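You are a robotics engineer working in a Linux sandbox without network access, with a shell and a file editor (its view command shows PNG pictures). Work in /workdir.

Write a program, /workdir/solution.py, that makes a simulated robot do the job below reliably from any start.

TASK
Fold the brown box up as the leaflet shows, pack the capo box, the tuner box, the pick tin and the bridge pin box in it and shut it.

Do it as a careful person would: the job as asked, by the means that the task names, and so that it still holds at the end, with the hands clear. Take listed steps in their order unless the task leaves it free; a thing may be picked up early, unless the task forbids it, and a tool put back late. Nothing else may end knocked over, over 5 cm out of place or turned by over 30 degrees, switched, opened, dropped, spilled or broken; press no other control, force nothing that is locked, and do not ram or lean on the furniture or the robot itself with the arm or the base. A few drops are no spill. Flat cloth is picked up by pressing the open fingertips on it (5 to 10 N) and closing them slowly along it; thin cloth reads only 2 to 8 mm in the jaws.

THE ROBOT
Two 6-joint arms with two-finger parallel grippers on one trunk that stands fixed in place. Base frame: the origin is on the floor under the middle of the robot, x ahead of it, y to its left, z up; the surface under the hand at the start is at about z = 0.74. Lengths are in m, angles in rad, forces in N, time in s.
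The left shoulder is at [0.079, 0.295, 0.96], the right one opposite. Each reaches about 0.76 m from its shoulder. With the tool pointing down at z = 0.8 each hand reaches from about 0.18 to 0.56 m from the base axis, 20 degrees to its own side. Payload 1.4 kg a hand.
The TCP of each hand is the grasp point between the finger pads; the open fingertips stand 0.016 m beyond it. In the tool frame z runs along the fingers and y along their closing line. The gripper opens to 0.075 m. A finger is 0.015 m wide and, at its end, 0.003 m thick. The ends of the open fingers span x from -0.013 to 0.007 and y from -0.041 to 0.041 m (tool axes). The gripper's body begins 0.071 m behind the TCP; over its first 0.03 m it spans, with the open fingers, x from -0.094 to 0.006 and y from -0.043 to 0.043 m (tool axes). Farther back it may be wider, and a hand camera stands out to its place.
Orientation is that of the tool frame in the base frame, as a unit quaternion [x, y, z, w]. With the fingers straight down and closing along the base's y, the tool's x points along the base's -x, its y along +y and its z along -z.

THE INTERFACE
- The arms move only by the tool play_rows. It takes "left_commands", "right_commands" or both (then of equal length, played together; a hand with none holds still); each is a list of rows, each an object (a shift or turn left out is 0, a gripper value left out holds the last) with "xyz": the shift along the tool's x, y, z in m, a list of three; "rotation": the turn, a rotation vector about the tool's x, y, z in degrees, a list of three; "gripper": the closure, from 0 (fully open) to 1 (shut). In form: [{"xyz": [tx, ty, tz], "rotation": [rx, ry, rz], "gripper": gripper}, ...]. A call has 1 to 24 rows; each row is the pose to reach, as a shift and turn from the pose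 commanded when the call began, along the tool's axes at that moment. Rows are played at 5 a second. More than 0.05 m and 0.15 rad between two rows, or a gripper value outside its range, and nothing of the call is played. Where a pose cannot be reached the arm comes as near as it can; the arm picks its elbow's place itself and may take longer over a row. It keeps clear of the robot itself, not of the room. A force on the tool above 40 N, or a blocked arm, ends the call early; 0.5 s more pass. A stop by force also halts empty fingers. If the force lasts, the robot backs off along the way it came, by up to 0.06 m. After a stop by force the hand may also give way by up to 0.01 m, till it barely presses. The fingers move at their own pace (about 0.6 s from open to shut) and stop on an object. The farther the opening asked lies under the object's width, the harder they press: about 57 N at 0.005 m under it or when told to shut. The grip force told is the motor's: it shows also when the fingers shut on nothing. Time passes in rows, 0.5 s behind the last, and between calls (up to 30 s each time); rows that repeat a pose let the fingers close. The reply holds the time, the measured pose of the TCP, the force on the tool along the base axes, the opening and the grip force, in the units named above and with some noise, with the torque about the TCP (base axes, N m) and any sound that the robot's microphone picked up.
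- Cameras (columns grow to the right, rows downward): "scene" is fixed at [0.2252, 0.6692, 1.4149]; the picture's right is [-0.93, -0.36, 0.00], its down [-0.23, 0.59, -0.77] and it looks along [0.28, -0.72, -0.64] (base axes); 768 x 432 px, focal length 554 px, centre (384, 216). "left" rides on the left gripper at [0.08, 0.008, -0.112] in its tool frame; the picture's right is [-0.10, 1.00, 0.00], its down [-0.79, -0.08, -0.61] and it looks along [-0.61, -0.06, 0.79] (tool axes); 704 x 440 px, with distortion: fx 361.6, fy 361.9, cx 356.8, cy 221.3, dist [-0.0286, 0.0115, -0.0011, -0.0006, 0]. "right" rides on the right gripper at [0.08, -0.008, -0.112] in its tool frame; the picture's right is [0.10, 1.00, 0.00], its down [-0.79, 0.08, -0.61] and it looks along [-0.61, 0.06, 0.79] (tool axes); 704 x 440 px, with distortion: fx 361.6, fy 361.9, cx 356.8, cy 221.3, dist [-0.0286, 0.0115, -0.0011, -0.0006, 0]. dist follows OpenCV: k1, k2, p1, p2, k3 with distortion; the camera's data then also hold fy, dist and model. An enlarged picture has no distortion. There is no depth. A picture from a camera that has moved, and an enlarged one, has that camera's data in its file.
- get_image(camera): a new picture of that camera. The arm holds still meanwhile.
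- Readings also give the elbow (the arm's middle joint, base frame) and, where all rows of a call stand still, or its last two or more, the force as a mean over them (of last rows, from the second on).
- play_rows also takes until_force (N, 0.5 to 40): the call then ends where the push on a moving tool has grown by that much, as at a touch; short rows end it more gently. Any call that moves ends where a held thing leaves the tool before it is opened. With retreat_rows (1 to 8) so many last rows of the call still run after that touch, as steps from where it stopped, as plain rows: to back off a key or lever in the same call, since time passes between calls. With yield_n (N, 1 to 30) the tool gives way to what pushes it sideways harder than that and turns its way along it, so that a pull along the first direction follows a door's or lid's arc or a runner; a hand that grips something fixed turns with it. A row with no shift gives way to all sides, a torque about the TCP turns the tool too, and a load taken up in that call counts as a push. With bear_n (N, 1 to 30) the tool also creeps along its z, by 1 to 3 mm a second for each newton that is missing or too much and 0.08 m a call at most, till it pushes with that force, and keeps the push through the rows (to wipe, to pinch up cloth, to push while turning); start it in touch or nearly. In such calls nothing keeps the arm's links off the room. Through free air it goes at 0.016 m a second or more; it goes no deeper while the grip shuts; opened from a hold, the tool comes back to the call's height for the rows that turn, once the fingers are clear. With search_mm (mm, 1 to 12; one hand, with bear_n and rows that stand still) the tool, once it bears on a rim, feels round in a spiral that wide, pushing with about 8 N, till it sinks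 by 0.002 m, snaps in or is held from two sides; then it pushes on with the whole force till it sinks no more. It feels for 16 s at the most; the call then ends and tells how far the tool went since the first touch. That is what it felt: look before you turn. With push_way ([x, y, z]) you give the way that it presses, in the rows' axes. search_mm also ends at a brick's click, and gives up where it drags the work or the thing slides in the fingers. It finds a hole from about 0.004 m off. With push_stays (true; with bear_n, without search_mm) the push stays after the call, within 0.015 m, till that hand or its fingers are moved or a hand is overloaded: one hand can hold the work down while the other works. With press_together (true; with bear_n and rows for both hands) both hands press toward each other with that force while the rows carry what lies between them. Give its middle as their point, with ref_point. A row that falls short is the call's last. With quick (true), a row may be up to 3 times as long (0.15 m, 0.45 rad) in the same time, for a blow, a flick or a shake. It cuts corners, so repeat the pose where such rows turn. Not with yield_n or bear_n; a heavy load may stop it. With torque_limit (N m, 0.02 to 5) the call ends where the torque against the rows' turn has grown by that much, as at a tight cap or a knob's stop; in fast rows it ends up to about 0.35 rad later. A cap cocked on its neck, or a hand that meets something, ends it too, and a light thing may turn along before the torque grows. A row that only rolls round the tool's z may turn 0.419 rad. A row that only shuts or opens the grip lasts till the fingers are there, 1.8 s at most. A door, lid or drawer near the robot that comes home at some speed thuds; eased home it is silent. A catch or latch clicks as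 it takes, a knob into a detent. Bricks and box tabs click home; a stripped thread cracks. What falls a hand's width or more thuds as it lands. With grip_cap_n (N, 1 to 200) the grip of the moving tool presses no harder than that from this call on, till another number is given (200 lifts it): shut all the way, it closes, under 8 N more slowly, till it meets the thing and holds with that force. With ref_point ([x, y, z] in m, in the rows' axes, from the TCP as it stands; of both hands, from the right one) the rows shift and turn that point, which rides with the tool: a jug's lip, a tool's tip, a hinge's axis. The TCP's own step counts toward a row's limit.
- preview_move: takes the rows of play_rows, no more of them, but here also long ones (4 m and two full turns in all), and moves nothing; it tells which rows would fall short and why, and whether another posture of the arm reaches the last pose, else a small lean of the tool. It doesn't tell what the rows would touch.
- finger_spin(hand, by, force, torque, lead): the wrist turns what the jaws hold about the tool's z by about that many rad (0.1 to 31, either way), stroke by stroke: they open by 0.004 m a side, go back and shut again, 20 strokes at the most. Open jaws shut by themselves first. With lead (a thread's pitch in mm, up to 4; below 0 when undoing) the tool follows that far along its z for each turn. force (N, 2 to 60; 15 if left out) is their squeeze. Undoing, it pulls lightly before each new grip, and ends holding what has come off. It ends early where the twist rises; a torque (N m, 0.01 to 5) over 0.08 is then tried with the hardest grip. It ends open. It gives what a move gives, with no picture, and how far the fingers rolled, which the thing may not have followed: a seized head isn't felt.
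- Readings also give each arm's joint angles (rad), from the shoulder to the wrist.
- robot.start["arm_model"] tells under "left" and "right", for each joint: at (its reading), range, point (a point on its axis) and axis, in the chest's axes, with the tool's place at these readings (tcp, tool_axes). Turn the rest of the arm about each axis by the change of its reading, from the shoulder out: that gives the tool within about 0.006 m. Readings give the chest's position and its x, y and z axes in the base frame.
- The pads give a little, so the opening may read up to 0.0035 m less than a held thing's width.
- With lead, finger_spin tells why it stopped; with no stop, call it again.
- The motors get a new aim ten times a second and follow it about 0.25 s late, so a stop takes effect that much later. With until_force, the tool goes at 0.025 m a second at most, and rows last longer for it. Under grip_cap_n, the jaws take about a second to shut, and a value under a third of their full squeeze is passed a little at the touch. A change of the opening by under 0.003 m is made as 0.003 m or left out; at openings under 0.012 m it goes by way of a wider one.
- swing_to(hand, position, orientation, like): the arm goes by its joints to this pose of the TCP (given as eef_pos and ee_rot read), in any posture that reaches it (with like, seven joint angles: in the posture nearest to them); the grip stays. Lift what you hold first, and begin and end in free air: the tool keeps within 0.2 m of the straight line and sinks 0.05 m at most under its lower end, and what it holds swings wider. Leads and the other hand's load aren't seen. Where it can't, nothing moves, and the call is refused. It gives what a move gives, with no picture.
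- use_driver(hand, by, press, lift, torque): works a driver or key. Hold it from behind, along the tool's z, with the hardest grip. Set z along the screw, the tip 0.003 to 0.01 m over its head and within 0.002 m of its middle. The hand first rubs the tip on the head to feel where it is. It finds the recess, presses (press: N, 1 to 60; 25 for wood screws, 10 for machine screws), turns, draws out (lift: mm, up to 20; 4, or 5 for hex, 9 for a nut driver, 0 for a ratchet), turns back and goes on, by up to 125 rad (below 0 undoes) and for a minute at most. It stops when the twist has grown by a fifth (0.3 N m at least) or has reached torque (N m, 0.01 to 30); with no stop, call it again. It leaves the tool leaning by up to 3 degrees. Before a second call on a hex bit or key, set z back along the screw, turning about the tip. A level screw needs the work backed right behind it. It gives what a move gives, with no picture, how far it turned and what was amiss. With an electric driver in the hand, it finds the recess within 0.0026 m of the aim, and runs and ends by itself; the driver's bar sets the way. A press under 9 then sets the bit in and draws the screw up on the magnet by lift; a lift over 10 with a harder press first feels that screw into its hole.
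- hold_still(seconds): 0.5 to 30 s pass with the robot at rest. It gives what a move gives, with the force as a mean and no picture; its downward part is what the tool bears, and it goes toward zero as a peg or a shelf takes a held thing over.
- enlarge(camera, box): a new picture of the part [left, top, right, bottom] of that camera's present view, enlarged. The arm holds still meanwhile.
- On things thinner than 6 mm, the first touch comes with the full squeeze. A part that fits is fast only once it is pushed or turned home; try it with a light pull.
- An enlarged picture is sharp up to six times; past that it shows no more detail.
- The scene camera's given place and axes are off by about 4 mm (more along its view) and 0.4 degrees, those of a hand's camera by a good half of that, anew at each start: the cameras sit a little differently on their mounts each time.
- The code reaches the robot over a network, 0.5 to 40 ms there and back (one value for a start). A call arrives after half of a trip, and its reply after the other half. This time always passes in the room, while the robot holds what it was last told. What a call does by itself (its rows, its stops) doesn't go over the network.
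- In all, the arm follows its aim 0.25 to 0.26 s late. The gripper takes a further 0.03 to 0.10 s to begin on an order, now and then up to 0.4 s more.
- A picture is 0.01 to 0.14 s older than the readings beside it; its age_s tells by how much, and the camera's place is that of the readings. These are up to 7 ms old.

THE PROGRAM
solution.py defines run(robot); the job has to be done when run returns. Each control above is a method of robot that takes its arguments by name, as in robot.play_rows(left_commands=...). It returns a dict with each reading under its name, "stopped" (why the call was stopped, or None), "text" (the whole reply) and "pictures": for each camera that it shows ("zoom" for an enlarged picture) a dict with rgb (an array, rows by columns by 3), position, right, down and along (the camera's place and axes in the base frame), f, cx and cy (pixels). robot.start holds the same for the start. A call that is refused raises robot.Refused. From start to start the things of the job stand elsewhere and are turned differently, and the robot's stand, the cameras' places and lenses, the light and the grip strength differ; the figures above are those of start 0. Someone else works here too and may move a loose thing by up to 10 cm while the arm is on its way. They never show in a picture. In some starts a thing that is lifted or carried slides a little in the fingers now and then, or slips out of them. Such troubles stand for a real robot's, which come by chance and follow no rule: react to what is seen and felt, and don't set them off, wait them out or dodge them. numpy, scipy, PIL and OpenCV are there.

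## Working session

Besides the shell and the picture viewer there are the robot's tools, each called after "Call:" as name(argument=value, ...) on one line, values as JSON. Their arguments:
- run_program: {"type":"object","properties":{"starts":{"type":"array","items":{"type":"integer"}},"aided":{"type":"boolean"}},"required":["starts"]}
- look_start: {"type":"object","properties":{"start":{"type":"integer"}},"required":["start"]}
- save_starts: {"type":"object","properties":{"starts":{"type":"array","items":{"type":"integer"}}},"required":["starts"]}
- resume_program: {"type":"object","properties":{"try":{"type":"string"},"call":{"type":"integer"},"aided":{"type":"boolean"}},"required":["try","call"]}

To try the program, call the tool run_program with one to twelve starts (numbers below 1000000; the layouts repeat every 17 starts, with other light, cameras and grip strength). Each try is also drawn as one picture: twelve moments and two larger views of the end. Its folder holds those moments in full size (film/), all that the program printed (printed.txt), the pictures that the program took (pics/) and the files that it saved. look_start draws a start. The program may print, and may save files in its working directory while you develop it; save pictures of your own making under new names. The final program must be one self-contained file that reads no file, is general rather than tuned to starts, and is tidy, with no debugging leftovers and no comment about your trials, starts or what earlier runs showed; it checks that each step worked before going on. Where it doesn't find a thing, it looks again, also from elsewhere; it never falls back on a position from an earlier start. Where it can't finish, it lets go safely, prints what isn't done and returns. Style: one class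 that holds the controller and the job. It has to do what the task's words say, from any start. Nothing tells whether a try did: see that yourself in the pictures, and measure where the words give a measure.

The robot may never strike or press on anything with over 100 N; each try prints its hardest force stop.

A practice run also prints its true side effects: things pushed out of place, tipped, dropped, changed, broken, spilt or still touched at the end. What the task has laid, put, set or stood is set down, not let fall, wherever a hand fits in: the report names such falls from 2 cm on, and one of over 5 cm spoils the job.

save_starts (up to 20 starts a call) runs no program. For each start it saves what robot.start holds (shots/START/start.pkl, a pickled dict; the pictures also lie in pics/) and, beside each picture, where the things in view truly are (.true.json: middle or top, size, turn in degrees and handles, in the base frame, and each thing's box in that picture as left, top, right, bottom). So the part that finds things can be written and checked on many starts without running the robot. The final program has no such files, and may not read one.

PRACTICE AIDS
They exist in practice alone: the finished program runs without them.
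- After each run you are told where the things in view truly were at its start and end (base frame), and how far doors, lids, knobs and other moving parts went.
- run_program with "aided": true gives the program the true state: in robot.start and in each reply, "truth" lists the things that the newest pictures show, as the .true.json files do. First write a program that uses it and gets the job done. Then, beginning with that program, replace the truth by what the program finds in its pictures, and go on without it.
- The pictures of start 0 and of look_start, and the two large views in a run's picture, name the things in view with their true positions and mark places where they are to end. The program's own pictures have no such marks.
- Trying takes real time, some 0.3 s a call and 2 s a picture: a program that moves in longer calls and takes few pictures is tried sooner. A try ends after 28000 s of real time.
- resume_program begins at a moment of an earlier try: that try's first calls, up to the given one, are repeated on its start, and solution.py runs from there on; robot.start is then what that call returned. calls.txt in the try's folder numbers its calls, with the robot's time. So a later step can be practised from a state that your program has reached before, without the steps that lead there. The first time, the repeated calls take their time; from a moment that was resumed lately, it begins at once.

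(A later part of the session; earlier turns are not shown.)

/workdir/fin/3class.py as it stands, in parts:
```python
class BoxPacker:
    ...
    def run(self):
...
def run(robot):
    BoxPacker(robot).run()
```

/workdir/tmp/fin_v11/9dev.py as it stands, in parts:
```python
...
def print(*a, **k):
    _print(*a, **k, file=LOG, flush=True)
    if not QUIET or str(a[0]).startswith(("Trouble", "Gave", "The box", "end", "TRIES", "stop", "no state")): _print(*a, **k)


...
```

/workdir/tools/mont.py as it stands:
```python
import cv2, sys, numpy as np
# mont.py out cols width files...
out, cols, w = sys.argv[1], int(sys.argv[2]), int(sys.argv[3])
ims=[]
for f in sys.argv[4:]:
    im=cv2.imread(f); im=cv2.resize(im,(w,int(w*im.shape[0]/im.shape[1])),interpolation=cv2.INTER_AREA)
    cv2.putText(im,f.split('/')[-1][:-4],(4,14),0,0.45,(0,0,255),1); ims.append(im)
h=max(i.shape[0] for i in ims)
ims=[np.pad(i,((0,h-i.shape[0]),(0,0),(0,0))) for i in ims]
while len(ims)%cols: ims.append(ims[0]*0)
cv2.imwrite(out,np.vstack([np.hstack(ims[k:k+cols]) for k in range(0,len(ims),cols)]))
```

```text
truly, at the end (base frame, m): brown box middle [0.39, -0.014, 0.741], turned -89.0 degrees; brown box right lid wing middle [0.396, -0.096, 0.769], turned to 91.5 degrees (shut 90.0, open 0.0); brown box right side middle [0.391, -0.101, 0.764], turned to 89.2 degrees (shut 90.0, open 0.0); brown box left lid wing middle [0.392, 0.068, 0.769], turned to 90.5 degrees (shut 90.0, open 0.0); brown box left side middle [0.388, 0.073, 0.764], turned to 89.2 degrees (shut 90.0, open 0.0); brown box right front ear middle [0.325, -0.074, 0.764], turned to 89.6 degrees (shut 90.0, open 0.0); brown box left front ear middle [0.323, 0.043, 0.764], turned to 89.6 degrees (shut 90.0, open 0.0);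 brown box wall top middle [0.324, -0.015, 0.787], turned to 83.2 degrees (shut 90.0, open 0.0); brown box lid middle [0.397, -0.014, 0.786], turned to 93.1 degrees (shut 90.0, open 0.0); brown box lid flap middle [0.332, -0.015, 0.768], turned to 86.5 degrees (shut 90.0, open 0.0); brown box inner wall middle [0.327, -0.015, 0.765], turned to 95.8 degrees (shut 90.0, open 0.0); brown box front wall middle [0.32, -0.015, 0.764], turned to 89.4 degrees (shut 90.0, open 0.0); brown box back wall middle [0.46, -0.013, 0.764], turned to 87.2 degrees (shut 90.0, open 0.0); power lead middle [0.352, -0.362, 0.743]; patch lead middle [0.352, -0.45, 0.743]; fret brush middle [0.542, 0.367, 0.76], turned -6.0 degrees
truly, parts that move: brown box right front ear turns from 90 (shut) to 0 (open) degrees: -0 at the start, -58.3 to 160.1 on the way, 89.6 at the end; brown box left side turns from 90 (shut) to 0 (open) degrees: 0 at the start, 0 to 160.2 on the way, 89.2 at the end; brown box left front ear turns from 90 (shut) to 0 (open) degrees: -0 at the start, -76.5 to 163.2 on the way, 89.6 at the end; brown box left back ear turns from 90 (shut) to 0 (open) degrees: 0 at the start, -76.5 to 168.5 on the way, 89.4 at the end; brown box inner wall turns from 90 (shut) to 0 (open) degrees: 0 at the start, -1.6 to 127.9 on the way, 95.8 at the end; brown box wall top turns from 90 (shut) to 0 (open) degrees: -0 at the start, -1.2 to 84.9 on the way, 83.2 at the end; brown box right side turns from 90 (shut) to 0 (open) degrees: 0 at the start, 0 to 155.6 on the way, 89.2 at the end; brown box front wall turns from 90 (shut) to 0 (open) degrees: -0 at the start, -4.4 to 90.7 on the way, 89.4 at the end
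The box is folded, packed and shut.

start 231: the program ran to its end; ended at 702 s after 448 calls; force stops 0; side effects: none; picture: runs/182_start231/film.png
truly, at the start (base frame, m): brown box middle [0.343, -0.073, 0.741], turned -74.0 degrees; capo box middle [0.481, 0.219, 0.749], turned 140.0 degrees; brown box inside top [0.344, -0.073, 0.743], turned -74.0 degrees; tuner box middle [0.532, -0.276, 0.749], turned -126.0 degrees; pick tin middle [0.328, 0.165, 0.748], turned 83.0 degrees; bridge pin box middle [0.356, -0.279, 0.748], turned 49.0 degrees; brown box left side middle [0.313, 0.032, 0.741], turned to 0.0 degrees (shut 90.0, open 0.0); brown box left back ear middle [0.401, 0.056, 0.741], turned to 0.0 degrees (shut 90.0, open 0.0); brown box left front ear middle [0.222, 0.006, 0.741], turned to -0.0 degrees (shut 90.0, open 0.0); brown box left lid wing middle [0.49, 0.071, 0.741], turned to 0.0 degrees (shut 90.0, open 0.0); brown box back wall middle [0.431, -0.048, 0.741], turned to -0.0 degrees (shut 90.0, open 0.0); brown box right front ear middle [0.282, -0.204, 0.741], turned to -0.0 degrees (shut 90.0, open 0.0); brown box front wall middle [0.255, -0.098, 0.741], turned to -0.0 degrees (shut 90.0, open 0.0); brown box right side middle [0.373, -0.178, 0.741], turned to 0.0 degrees (shut 90.0, open 0.0); brown box wall top middle [0.23, -0.106, 0.741], turned to -0.0 degrees (shut 90.0, open 0.0); brown box inner wall middle [0.205, -0.113, 0.741], turned to 0.0 degrees (shut 90.0, open 0.0)
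truly, at the end (base frame, m): brown box middle [0.388, -0.03, 0.741], turned -91.0 degrees; brown box right lid wing middle [0.391, -0.113, 0.77], turned to 89.2 degrees (shut 90.0, open 0.0); brown box right side middle [0.387, -0.117, 0.764], turned to 89.1 degrees (shut 90.0, open 0.0); brown box left lid wing middle [0.394, 0.051, 0.77], turned to 90.8 degrees (shut 90.0, open 0.0); brown box left side middle [0.39, 0.057, 0.764], turned to 89.1 degrees (shut 90.0, open 0.0); brown box right front ear middle [0.321, -0.088, 0.764], turned to 89.6 degrees (shut 90.0, open 0.0); brown box left front ear middle [0.323, 0.029, 0.764], turned to 89.6 degrees (shut 90.0, open 0.0); brown box wall top middle [0.322, -0.029, 0.787], turned to 83.1 degrees (shut 90.0, open 0.0); brown box lid middle [0.395, -0.03, 0.787], turned to 92.4 degrees (shut 90.0, open 0.0); brown box lid flap middle [0.331, -0.029, 0.769], turned to 87.1 degrees (shut 90.0, open 0.0); brown box inner wall middle [0.326, -0.029, 0.765], turned to 95.9 degrees (shut 90.0, open 0.0); brown box front wall middle [0.319, -0.029, 0.764], turned to 89.4 degrees (shut 90.0, open 0.0); brown box back wall middle [0.458, -0.031, 0.764], turned to 87.1 degrees (shut 90.0, open 0.0); fret brush middle [0.442, 0.317, 0.76], turned -6.0 degrees; power plug middle [0.36, -0.391, 0.746], turned -90.0 degrees; graphite bottle middle [0.512, 0.297, 0.769], turned -90.0 degrees
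truly, parts that move: brown box left side turns from 90 (shut) to 0 (open) degrees: 0 at the start, 0 to 159.6 on the way, 89.1 at the end; brown box left back ear turns from 90 (shut) to 0 (open) degrees: 0 at the start, -72.9 to 170.1 on the way, 89.3 at the end; brown box left front ear turns from 90 (shut) to 0 (open) degrees: -0 at the start, -74.2 to 158.2 on the way, 89.6 at the end; brown box left lid wing turns from 90 (shut) to 0 (open) degrees: 0 at the start, -0.1 to 162.4 on the way, 90.8 at the end; brown box back wall turns from 90 (shut) to 0 (open) degrees: -0 at the start, -0.2 to 90.5 on the way, 87.1 at the end; brown box right front ear turns from 90 (shut) to 0 (open) degrees: -0 at the start, -72.6 to 162.2 on the way, 89.6 at the end; brown box front wall turns from 90 (shut) to 0 (open) degrees: -0 at the start, -6.1 to 90.7 on the way, 89.4 at the end; brown box right side turns from 90 (shut) to 0 (open) degrees: 0 at the start, 0 to 159.3 on the way, 89.1 at the end
The box is folded, packed and shut.

start 232: the program ran to its end; ended at 691 s after 424 calls; force stops 0; side effects: none; picture: runs/182_start232/film.png
truly, at the start (base frame, m): brown box middle [0.366, -0.052, 0.741], turned -80.0 degrees; capo box middle [0.281, 0.149, 0.749], turned 98.0 degrees; brown box inside top [0.367, -0.051, 0.743], turned -80.0 degrees; tuner box middle [0.563, -0.176, 0.749], turned 177.0 degrees; pick tin middle [0.574, 0.168, 0.748], turned 11.0 degrees; bridge pin box middle [0.342, -0.324, 0.748], turned 126.0 degrees; brown box left side middle [0.347, 0.056, 0.741], turned to 0.0 degrees (shut 90.0, open 0.0); brown box left front ear middle [0.254, 0.039, 0.741], turned to -0.0 degrees (shut 90.0, open 0.0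); brown box right front ear middle [0.292, -0.175, 0.741], turned to -0.0 degrees (shut 90.0, open 0.0); brown box right side middle [0.385, -0.159, 0.741], turned to 0.0 degrees (shut 90.0, open 0.0); brown box left back ear middle [0.437, 0.071, 0.741], turned to 0.0 degrees (shut 90.0, open 0.0); brown box front wall middle [0.275, -0.067, 0.741], turned to -0.0 degrees (shut 90.0, open 0.0); brown box right back ear middle [0.474, -0.143, 0.741], turned to 0.0 degrees (shut 90.0, open 0.0); brown box wall top middle [0.25, -0.072, 0.741], turned to -0.0 degrees (shut 90.0, open 0.0); brown box inner wall middle [0.225, -0.076, 0.741], turned to 0.0 degrees (shut 90.0, open 0.0); power plug middle [0.36, -0.391, 0.746], turned -90.0 degrees
truly, at the end (base frame, m): brown box middle [0.38, -0.031, 0.741], turned -91.0 degrees; brown box right lid wing middle [0.384, -0.114, 0.77], turned to 87.6 degrees (shut 90.0, open 0.0); brown box right side middle [0.379, -0.118, 0.764], turned to 89.4 degrees (shut 90.0, open 0.0); brown box left lid wing middle [0.385, 0.051, 0.77], turned to 89.4 degrees (shut 90.0, open 0.0); brown box left side middle [0.381, 0.056, 0.764], turned to 89.1 degrees (shut 90.0, open 0.0); brown box right front ear middle [0.314, -0.089, 0.764], turned to 89.6 degrees (shut 90.0, open 0.0); brown box left front ear middle [0.315, 0.028, 0.764], turned to 89.6 degrees (shut 90.0, open 0.0); brown box wall top middle [0.314, -0.03, 0.787], turned to 83.7 degrees (shut 90.0, open 0.0); brown box lid middle [0.387, -0.031, 0.787], turned to 92.4 degrees (shut 90.0, open 0.0); brown box lid flap middle [0.322, -0.031, 0.769], turned to 87.1 degrees (shut 90.0, open 0.0); brown box inner wall middle [0.318, -0.031, 0.765], turned to 95.3 degrees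 (shut 90.0, open 0.0); brown box front wall middle [0.311, -0.03, 0.764], turned to 89.4 degrees (shut 90.0, open 0.0); brown box back wall middle [0.45, -0.032, 0.764], turned to 87.1 degrees (shut 90.0, open 0.0); fret brush middle [0.442, 0.317, 0.76], turned -6.0 degrees; power plug middle [0.36, -0.391, 0.746], turned -90.0 degrees; graphite bottle middle [0.512, 0.297, 0.769], turned -90.0 degrees
truly, parts that move: brown box left side turns from 90 (shut) to 0 (open) degrees: 0 at the start, 0 to 160.5 on the way, 89.1 at the end; brown box left front ear turns from 90 (shut) to 0 (open) degrees: -0 at the start, -77.3 to 164.3 on the way, 89.6 at the end; brown box right front ear turns from 90 (shut) to 0 (open) degrees: -0 at the start, -76.8 to 161.3 on the way, 89.6 at the end; brown box right side turns from 90 (shut) to 0 (open) degrees: 0 at the start, 0 to 160.4 on the way, 89.4 at the end; brown box left back ear turns from 90 (shut) to 0 (open) degrees: 0 at the start, -77.3 to 170.2 on the way, 89.3 at the end; brown box front wall turns from 90 (shut) to 0 (open) degrees: -0 at the start, -3.6 to 90.7 on the way, 89.4 at the end; brown box right back ear turns from 90 (shut) to 0 (open) degrees: 0 at the start, -76.8 to 166.3 on the way, 89.3 at the end; brown box wall top turns from 90 (shut) to 0 (open) degrees: -0 at the start, -1.3 to 85.6 on the way, 83.7 at the end
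The box is folded, packed and shut.

start 233: the program ran to its end; ended at 720 s after 453 calls; force stops 0; side effects: none; picture: runs/182_start233/film.png
truly, at the start (base frame, m): brown box middle [0.356, -0.105, 0.741], turned -104.0 degrees; capo box middle [0.281, 0.127, 0.749], turned 48.0 degrees; brown box inside top [0.357, -0.106, 0.743], turned -104.0 degrees; tuner box middle [0.546, -0.325, 0.749], turned -154.0 degrees; pick tin middle [0.37, 0.141, 0.748], turned 20.0 degrees; bridge pin box middle [0.361, -0.372, 0.748], turned -145.0 degrees; brown box left front ear middle [0.292, 0.024, 0.741], turned to -0.0 degrees (shut 90.0, open 0.0); brown box right side middle [0.328, -0.211, 0.741], turned to 0.0 degrees (shut 90.0, open 0.0); brown box left side middle [0.383, 0.0, 0.741], turned to 0.0 degrees (shut 90.0, open 0.0); brown box wall top middle [0.242, -0.076, 0.741], turned to -0.0 degrees (shut 90.0, open 0.0); brown box right front ear middle [0.237, -0.187, 0.741], turned to -0.0 degrees (shut 90.0, open 0.0); brown box inner wall middle [0.217, -0.07, 0.741], turned to 0.0 degrees (shut 90.0, open 0.0); brown box front wall middle [0.267, -0.082, 0.741], turned to -0.0 degrees (shut 90.0, open 0.0); brown box right back ear middle [0.417, -0.234, 0.741], turned to 0.0 degrees (shut 90.0, open 0.0); brown box left back ear middle [0.471, -0.023, 0.741], turned to 0.0 degrees (shut 90.0, open 0.0); brown box back wall middle [0.445, -0.128, 0.741], turned to -0.0 degrees (shut 90.0, open 0.0)
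truly, at the end (base frame, m): brown box middle [0.384, -0.038, 0.741], turned -92.0 degrees; brown box right lid wing middle [0.386, -0.12, 0.77], turned to 90.3 degrees (shut 90.0, open 0.0); brown box right side middle [0.382, -0.125, 0.764], turned to 89.8 degrees (shut 90.0, open 0.0); brown box left lid wing middle [0.391, 0.044, 0.77], turned to 89.5 degrees (shut 90.0, open 0.0); brown box left side middle [0.386, 0.048, 0.764], turned to 90.1 degrees (shut 90.0, open 0.0); brown box right front ear middle [0.317, -0.095, 0.764], turned to 89.6 degrees (shut 90.0, open 0.0); brown box left front ear middle [0.32, 0.021, 0.764], turned to 89.6 degrees (shut 90.0, open 0.0); brown box wall top middle [0.318, -0.037, 0.787], turned to 83.7 degrees (shut 90.0, open 0.0); brown box lid middle [0.391, -0.039, 0.787], turned to 92.7 degrees (shut 90.0, open 0.0); brown box lid flap middle [0.326, -0.037, 0.769], turned to 86.8 degrees (shut 90.0, open 0.0); brown box inner wall middle [0.322, -0.037, 0.765], turned to 95.3 degrees (shut 90.0, open 0.0); brown box front wall middle [0.315, -0.037, 0.764], turned to 89.4 degrees (shut 90.0, open 0.0); brown box back wall middle [0.454, -0.04, 0.764], turned to 87.2 degrees (shut 90.0, open 0.0); fret brush middle [0.492, 0.267, 0.76], turned -6.0 degrees; graphite bottle middle [0.562, 0.247, 0.769], turned -90.0 degrees; wax pot middle [0.487, 0.357, 0.765], turned -90.0 degrees
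truly, parts that move: brown box left front ear turns from 90 (shut) to 0 (open) degrees: -0 at the start, -77.6 to 165.2 on the way, 89.6 at the end; brown box right side turns from 90 (shut) to 0 (open) degrees: 0 at the start, 0 to 160.4 on the way, 89.8 at the end; brown box left side turns from 90 (shut) to 0 (open) degrees: 0 at the start, 0 to 160.6 on the way, 90.1 at the end; brown box wall top turns from 90 (shut) to 0 (open) degrees: -0 at the start, -0.9 to 85.6 on the way, 83.7 at the end; brown box right front ear turns from 90 (shut) to 0 (open) degrees: -0 at the start, -77.1 to 160.4 on the way, 89.6 at the end; brown box inner wall turns from 90 (shut) to 0 (open) degrees: 0 at the start, -0.8 to 136.9 on the way, 95.3 at the end; brown box front wall turns from 90 (shut) to 0 (open) degrees: -0 at the start, -5.1 to 90.7 on the way, 89.4 at the end; brown box right back ear turns from 90 (shut) to 0 (open) degrees: 0 at the start, -77.1 to 167.1 on the way, 89.4 at the end
The box is folded, packed and shut.

start 234: the program ran to its end; ended at 712 s after 439 calls; force stops 0; side effects: none; picture: runs/182_start234/film.png
truly, at the start (base frame, m): brown box middle [0.42, -0.018, 0.741], turned -93.0 degrees; capo box middle [0.454, 0.197, 0.749], turned -116.0 degrees; brown box inside top [0.422, -0.018, 0.743], turned -93.0 degrees; tuner box middle [0.366, -0.22, 0.749], turned -70.0 degrees; pick tin middle [0.272, 0.278, 0.748], turned -90.0 degrees; bridge pin box middle [0.573, -0.241, 0.748], turned 158.0 degrees; power lead middle [0.302, -0.538, 0.743]; brown box left front ear middle [0.332, 0.097, 0.741], turned to -0.0 degrees (shut 90.0, open 0.0); patch lead middle [0.302, -0.45, 0.743]; power plug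 middle [0.41, -0.517, 0.746], turned -90.0 degrees; power plug middle [0.41, -0.559, 0.746], turned -90.0 degrees; patch plug middle [0.42, -0.471, 0.747], turned -90.0 degrees; brown box left side middle [0.427, 0.091, 0.741], turned to 0.0 degrees (shut 90.0, open 0.0); patch plug middle [0.42, -0.429, 0.747], turned -90.0 degrees; brown box wall top middle [0.303, -0.011, 0.741], turned to -0.0 degrees (shut 90.0, open 0.0); brown box front wall middle [0.329, -0.012, 0.741], turned to -0.0 degrees (shut 90.0, open 0.0)
truly, at the end (base frame, m): brown box middle [0.384, -0.02, 0.741], turned -91.0 degrees; brown box right lid wing middle [0.387, -0.102, 0.769], turned to 91.0 degrees (shut 90.0, open 0.0); brown box right side middle [0.382, -0.107, 0.764], turned to 89.7 degrees (shut 90.0, open 0.0); brown box left lid wing middle [0.391, 0.062, 0.769], turned to 88.7 degrees (shut 90.0, open 0.0); brown box left side middle [0.386, 0.067, 0.764], turned to 89.2 degrees (shut 90.0, open 0.0); brown box right front ear middle [0.317, -0.077, 0.764], turned to 89.6 degrees (shut 90.0, open 0.0); brown box left front ear middle [0.32, 0.04, 0.764], turned to 89.6 degrees (shut 90.0, open 0.0); brown box wall top middle [0.318, -0.018, 0.787], turned to 83.7 degrees (shut 90.0, open 0.0); brown box lid middle [0.391, -0.02, 0.786], turned to 93.1 degrees (shut 90.0, open 0.0); brown box lid flap middle [0.327, -0.019, 0.768], turned to 86.5 degrees (shut 90.0, open 0.0); brown box inner wall middle [0.322, -0.019, 0.765], turned to 95.3 degrees (shut 90.0, open 0.0); brown box front wall middle [0.315, -0.018, 0.764], turned to 89.4 degrees (shut 90.0, open 0.0); brown box back wall middle [0.454, -0.022, 0.764], turned to 87.2 degrees (shut 90.0, open 0.0); power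 plug middle [0.41, -0.341, 0.746], turned -90.0 degrees; power lead middle [0.302, -0.362, 0.743]; power plug middle [0.41, -0.383, 0.746], turned -90.0 degrees
truly, parts that move: brown box left front ear turns from 90 (shut) to 0 (open) degrees: -0 at the start, -76.3 to 162.6 on the way, 89.6 at the end; brown box left side turns from 90 (shut) to 0 (open) degrees: 0 at the start, 0 to 160.2 on the way, 89.2 at the end; brown box wall top turns from 90 (shut) to 0 (open) degrees: -0 at the start, -0.8 to 85.5 on the way, 83.7 at the end; brown box front wall turns from 90 (shut) to 0 (open) degrees: -0 at the start, -4.9 to 90.7 on the way, 89.4 at the end; brown box right front ear turns from 90 (shut) to 0 (open) degrees: -0 at the start, -77.1 to 159.3 on the way, 89.6 at the end; brown box right side turns from 90 (shut) to 0 (open) degrees: 0 at the start, 0 to 160.4 on the way, 89.7 at the end; brown box inner wall turns from 90 (shut) to 0 (open) degrees: 0 at the start, -1 to 132.2 on the way, 95.3 at the end; brown box right back ear turns from 90 (shut) to 0 (open) degrees: 0 at the start, -77 to 169.6 on the way, 89.4 at the end
The box is folded, packed and shut.

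start 235: the program ran to its end; ended at 694 s after 432 calls; force stops 0; side effects: none; picture: runs/182_start235/film.png
truly, at the start (base frame, m): brown box middle [0.381, -0.081, 0.741], turned -95.0 degrees; capo box middle [0.286, 0.107, 0.749], turned 12.0 degrees; brown box inside top [0.382, -0.081, 0.743], turned -95.0 degrees; tuner box middle [0.384, -0.309, 0.749], turned -147.0 degrees; pick tin middle [0.459, 0.148, 0.748], turned 17.0 degrees; bridge pin box middle [0.586, -0.276, 0.748], turned 151.0 degrees; brown box left front ear middle [0.295, 0.035, 0.741], turned to -0.0 degrees (shut 90.0, open 0.0); brown box left side middle [0.389, 0.028, 0.741], turned to 0.0 degrees (shut 90.0, open 0.0); brown box front wall middle [0.289, -0.073, 0.741], turned to -0.0 degrees (shut 90.0, open 0.0); brown box wall top middle [0.263, -0.071, 0.741], turned to -0.0 degrees (shut 90.0, open 0.0); brown box left back ear middle [0.48, 0.021, 0.741], turned to 0.0 degrees (shut 90.0, open 0.0); brown box inner wall middle [0.238, -0.069, 0.741], turned to 0.0 degrees (shut 90.0, open 0.0); brown box right front ear middle [0.278, -0.182, 0.741], turned to -0.0 degrees (shut 90.0, open 0.0); brown box right side middle [0.372, -0.19, 0.741], turned to 0.0 degrees (shut 90.0, open 0.0); brown box back wall middle [0.472, -0.088, 0.741], turned to -0.0 degrees (shut 90.0, open 0.0); brown box left lid wing middle [0.569, 0.003, 0.741], turned to 0.0 degrees (shut 90.0, open 0.0)
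truly, at the end (base frame, m): brown box middle [0.388, -0.026, 0.741], turned -89.0 degrees; brown box right lid wing middle [0.394, -0.108, 0.77], turned to 89.4 degrees (shut 90.0, open 0.0); brown box right side middle [0.39, -0.112, 0.764], turned to 89.4 degrees (shut 90.0, open 0.0); brown box left lid wing middle [0.39, 0.057, 0.77], turned to 87.7 degrees (shut 90.0, open 0.0); brown box left side middle [0.386, 0.061, 0.764], turned to 89.1 degrees (shut 90.0, open 0.0); brown box right front ear middle [0.324, -0.085, 0.764], turned to 89.6 degrees (shut 90.0, open 0.0); brown box left front ear middle [0.321, 0.031, 0.764], turned to 89.6 degrees (shut 90.0, open 0.0); brown box wall top middle [0.322, -0.027, 0.787], turned to 83.2 degrees (shut 90.0, open 0.0); brown box lid middle [0.395, -0.026, 0.786], turned to 92.8 degrees (shut 90.0, open 0.0); brown box lid flap middle [0.33, -0.027, 0.768], turned to 86.7 degrees (shut 90.0, open 0.0); brown box inner wall middle [0.326, -0.027, 0.765], turned to 95.8 degrees (shut 90.0, open 0.0); brown box front wall middle [0.319, -0.027, 0.764], turned to 89.4 degrees (shut 90.0, open 0.0); brown box back wall middle [0.458, -0.024, 0.764], turned to 87.2 degrees (shut 90.0, open 0.0); power plug middle [0.41, -0.391, 0.746], turned -90.0 degrees; fret brush middle [0.492, 0.317, 0.76], turned -6.0 degrees; power lead middle [0.302, -0.412, 0.743]
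truly, parts that move: brown box left front ear turns from 90 (shut) to 0 (open) degrees: -0 at the start, -77.1 to 160.6 on the way, 89.6 at the end; brown box left side turns from 90 (shut) to 0 (open) degrees: 0 at the start, 0 to 160.5 on the way, 89.1 at the end; brown box front wall turns from 90 (shut) to 0 (open) degrees: -0 at the start, -5 to 90.7 on the way, 89.4 at the end; brown box wall top turns from 90 (shut) to 0 (open) degrees: -0 at the start, -1.1 to 84.7 on the way, 83.2 at the end; brown box left back ear turns from 90 (shut) to 0 (open) degrees: 0 at the start, -77.1 to 167.5 on the way, 89.4 at the end; brown box inner wall turns from 90 (shut) to 0 (open) degrees: 0 at the start, -1.4 to 126.8 on the way, 95.8 at the end; brown box right front ear turns from 90 (shut) to 0 (open) degrees: -0 at the start, -76.6 to 160.4 on the way, 89.6 at the end; brown box right side turns from 90 (shut) to 0 (open) degrees: 0 at the start, 0 to 160.3 on the way, 89.4 at the end
The box is folded, packed and shut.

start 236: the program ran to its end; ended at 698 s after 439 calls; force stops 0; side effects: none; picture: runs/182_start236/film.png
truly, at the start (base frame, m): brown box middle [0.355, -0.131, 0.741], turned -77.0 degrees; capo box middle [0.262, 0.133, 0.749], turned -15.0 degrees; brown box inside top [0.357, -0.131, 0.743], turned -77.0 degrees; tuner box middle [0.512, -0.297, 0.749], turned -10.0 degrees; pick tin middle [0.43, 0.118, 0.748], turned -121.0 degrees; bridge pin box middle [0.431, -0.319, 0.748], turned -94.0 degrees; brown box right side middle [0.38, -0.238, 0.741], turned to 0.0 degrees (shut 90.0, open 0.0); brown box right front ear middle [0.289, -0.259, 0.741], turned to -0.0 degrees (shut 90.0, open 0.0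); brown box left side middle [0.33, -0.025, 0.741], turned to 0.0 degrees (shut 90.0, open 0.0); brown box left front ear middle [0.238, -0.047, 0.741], turned to -0.0 degrees (shut 90.0, open 0.0); brown box front wall middle [0.266, -0.153, 0.741], turned to -0.0 degrees (shut 90.0, open 0.0); brown box wall top middle [0.241, -0.159, 0.741], turned to -0.0 degrees (shut 90.0, open 0.0); brown box inner wall middle [0.216, -0.165, 0.741], turned to 0.0 degrees (shut 90.0, open 0.0); brown box right back ear middle [0.469, -0.216, 0.741], turned to 0.0 degrees (shut 90.0, open 0.0); brown box left back ear middle [0.419, -0.004, 0.741], turned to 0.0 degrees (shut 90.0, open 0.0); brown box back wall middle [0.444, -0.11, 0.741], turned to -0.0 degrees (shut 90.0, open 0.0)
truly, at the end (base frame, m): brown box middle [0.398, -0.06, 0.741], turned -91.0 degrees; brown box right lid wing middle [0.401, -0.143, 0.771], turned to 87.4 degrees (shut 90.0, open 0.0); brown box right side middle [0.397, -0.147, 0.764], turned to 89.0 degrees (shut 90.0, open 0.0); brown box left lid wing middle [0.403, 0.022, 0.771], turned to 91.4 degrees (shut 90.0, open 0.0); brown box left side middle [0.399, 0.027, 0.764], turned to 89.0 degrees (shut 90.0, open 0.0); brown box right front ear middle [0.331, -0.117, 0.765], turned to 89.6 degrees (shut 90.0, open 0.0); brown box left front ear middle [0.332, -0.001, 0.765], turned to 89.6 degrees (shut 90.0, open 0.0); brown box wall top middle [0.332, -0.059, 0.787], turned to 82.6 degrees (shut 90.0, open 0.0); brown box lid middle [0.405, -0.06, 0.788], turned to 91.8 degrees (shut 90.0, open 0.0); brown box lid flap middle [0.34, -0.059, 0.771], turned to 87.5 degrees (shut 90.0, open 0.0); brown box inner wall middle [0.335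, -0.059, 0.765], turned to 96.4 degrees (shut 90.0, open 0.0); brown box front wall middle [0.328, -0.059, 0.764], turned to 89.4 degrees (shut 90.0, open 0.0); brown box back wall middle [0.468, -0.061, 0.764], turned to 87.1 degrees (shut 90.0, open 0.0); fret brush middle [0.492, 0.267, 0.76], turned -6.0 degrees; power plug middle [0.41, -0.441, 0.746], turned -90.0 degrees; graphite bottle middle [0.562, 0.247, 0.769], turned -90.0 degrees
truly, parts that move: brown box right side turns from 90 (shut) to 0 (open) degrees: 0 at the start, 0 to 160 on the way, 89 at the end; brown box right front ear turns from 90 (shut) to 0 (open) degrees: -0 at the start, -75.4 to 160.5 on the way, 89.6 at the end; brown box left side turns from 90 (shut) to 0 (open) degrees: 0 at the start, 0 to 160.3 on the way, 89 at the end; brown box left front ear turns from 90 (shut) to 0 (open) degrees: -0 at the start, -76.8 to 160.9 on the way, 89.6 at the end; brown box front wall turns from 90 (shut) to 0 (open) degrees: -0 at the start, -3.8 to 90.7 on the way, 89.4 at the end; brown box wall top turns from 90 (shut) to 0 (open) degrees: -0 at the start, -0.9 to 84.2 on the way, 82.6 at the end; brown box inner wall turns from 90 (shut) to 0 (open) degrees: 0 at the start, -1.2 to 128.2 on the way, 96.4 at the end; brown box right back ear turns from 90 (shut) to 0 (open) degrees: 0 at the start, -75.4 to 165.2 on the way, 89.3 at the end
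The box is folded, packed and shut.
```

```bash
cd /workdir && python3 - <<'E'
import glob,os,subprocess
pre,end=[],[]
for s in range(225,237):
    fs=sorted(glob.glob(f'runs/182_start{s}/pics/*.png'))
    names=[os.path.basename(f)[:-4] for f in fs]
    pairs=[i for i in range(len(fs)-1) if names[i].endswith('left') and names[i+1].endswith('right') and int(names[i+1][:3])==int(names[i][:3])+1]
    print(s,[names[i] for i in pairs[-4:]], names[-1])
    pre.append(fs[pairs[-2]]); end.append(fs[pairs[-1]+1])
subprocess.run(['python3','tools/mont.py','tmp/chk182.png','3','560',*pre])
subprocess.run(['python3','tools/mont.py','tmp/chk182b.png','4','420',*end])
E
ls runs/182_start229/pics | grep png | sed 's/.png//' | tail -48 | tr '\n' ' '
```

```text
225 ['422_left', '438_left', '459_left', '489_left'] 490_right
226 ['383_left', '419_left', '445_left', '474_left'] 475_right
227 ['380_left', '416_left', '447_left', '469_left'] 470_right
228 ['386_left', '421_left', '454_left', '486_left'] 487_right
229 ['420_left', '452_left', '483_left', '507_left'] 508_right
230 ['372_left', '404_left', '432_left', '465_left'] 466_right
231 ['409_left', '435_left', '465_left', '496_left'] 497_right
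232 ['385_left', '417_left', '442_left', '470_left'] 471_right
233 ['415_left', '443_left', '471_left', '500_left'] 501_right
234 ['393_left', '424_left', '454_left', '486_left'] 487_right
235 ['377_left', '413_left', '446_left', '477_left'] 478_right
236 ['388_left', '426_left', '451_left', '484_left'] 485_right
228_right 236_left 237_right 254_left 255_right 285_left 286_right 315_left 316_right 328_left 329_right 337_left 338_right 340_left 343_left 347_left 361_left 362_right 364_left 366_left 369_left 381_left 387_left 389_left 390_right 392_right 395_right 402_right 413_right 418_right 420_left 421_right 423_left 426_left 433_left 445_left 450_left 452_left 453_right 455_right 458_right 465_right 476_right 481_right 483_left 484_right 507_left 508_right 
```

View /workdir/tmp/chk182.png

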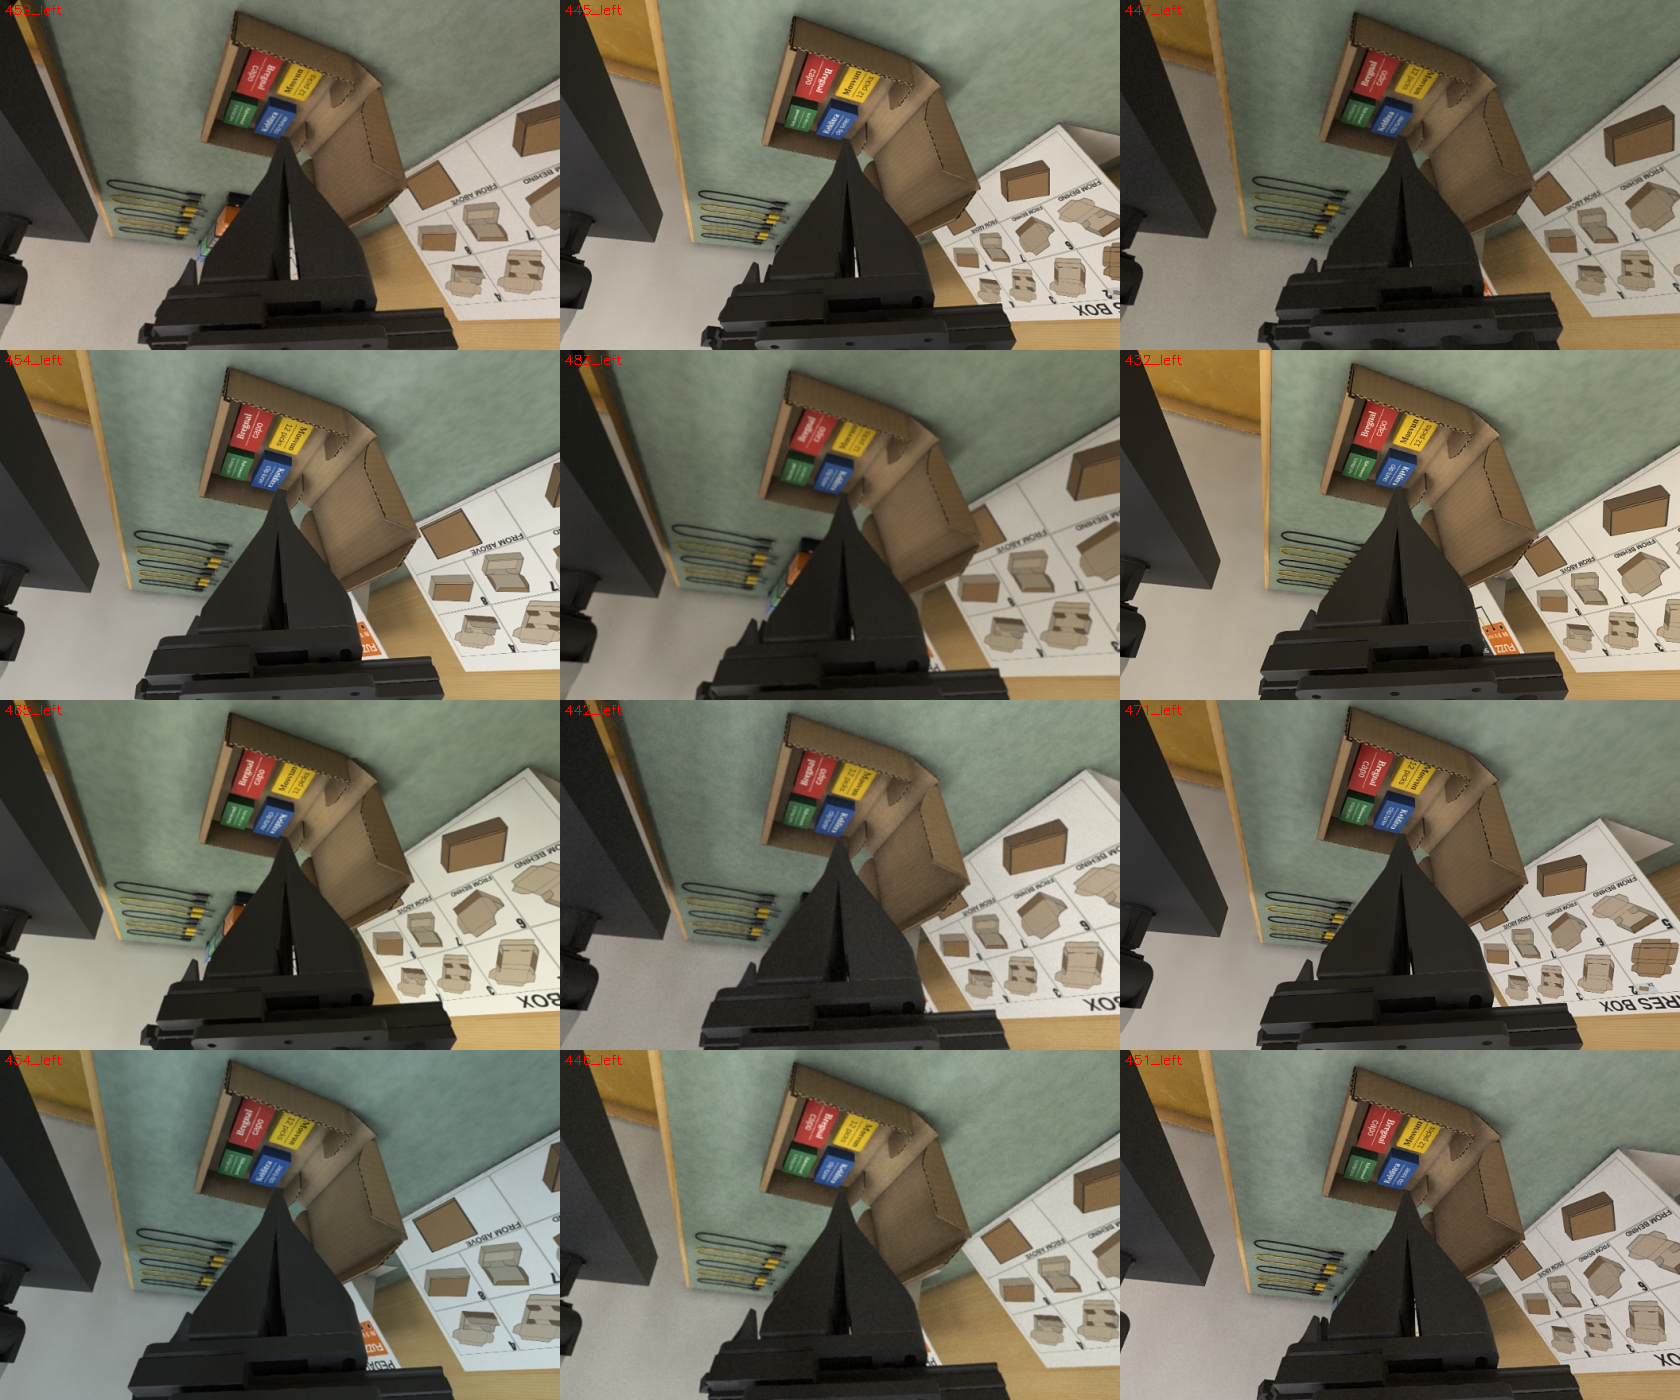

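View /workdir/tmp/chk182b.png

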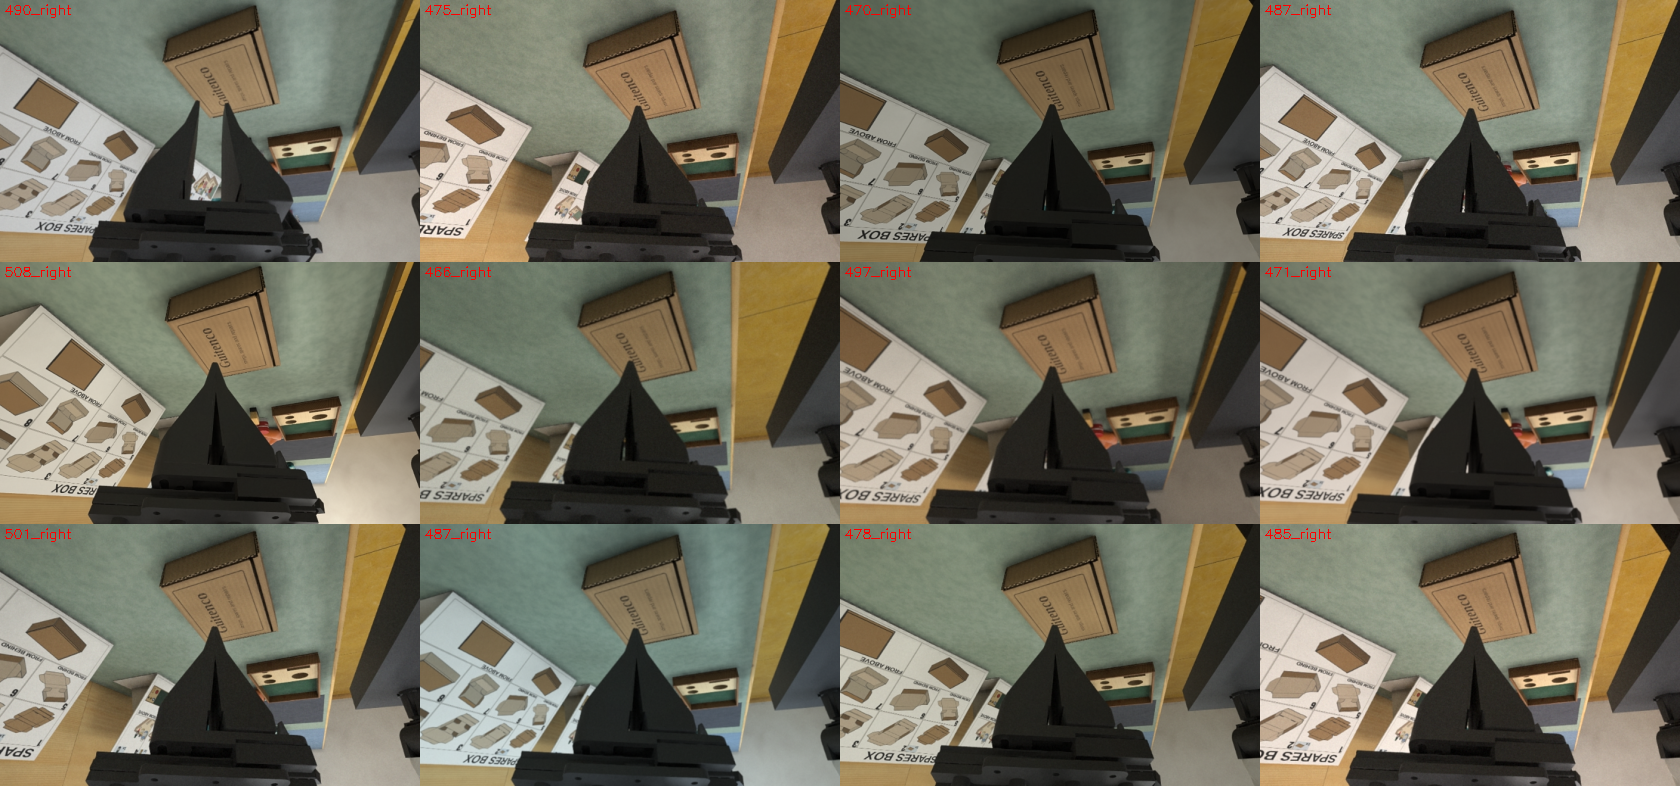

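```bash
cd /workdir && P=runs/182_start229/pics; python3 tools/mont.py tmp/chk229.png 3 480 $P/340_left.png $P/347_left.png $P/361_left.png $P/364_left.png $P/366_left.png $P/387_left.png; cmp solution.py runs/182_start229/solution.py && cmp solution.py runs/181_start213/solution.py && echo same; grep -n "open(\|truth\|imwrite\|pickle\|np.load\|np.save" solution.py
```

```text
same
```

View /workdir/tmp/chk229.png

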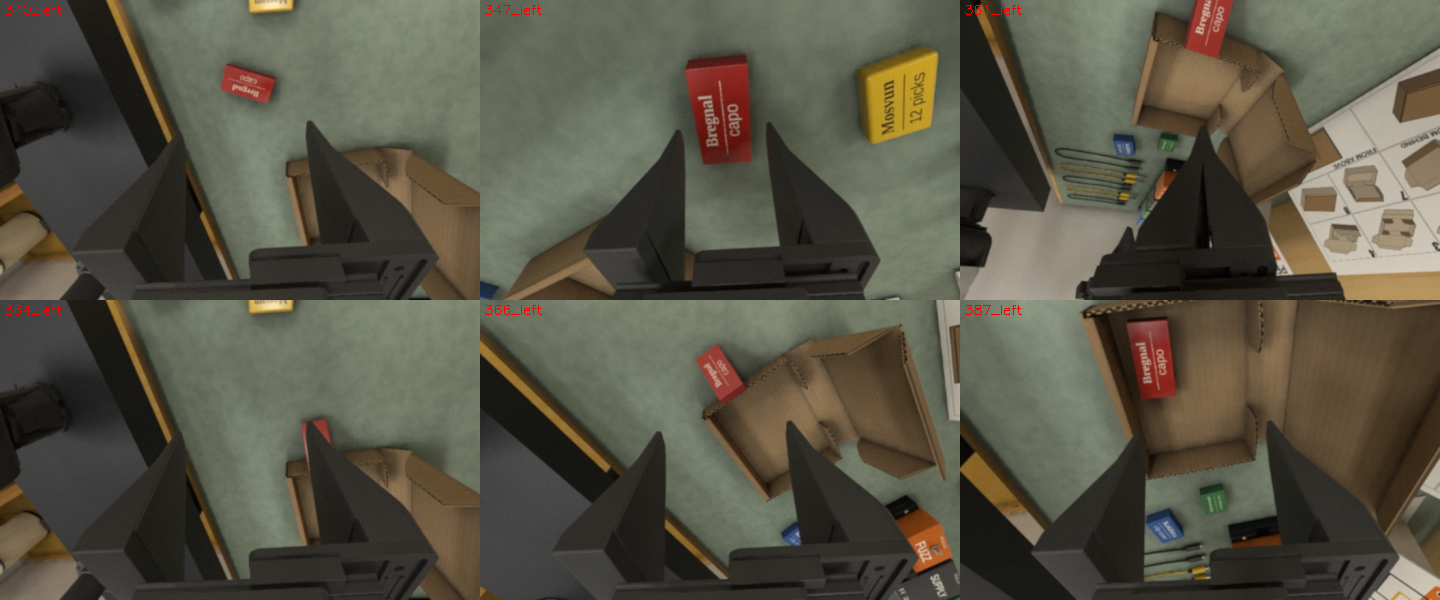

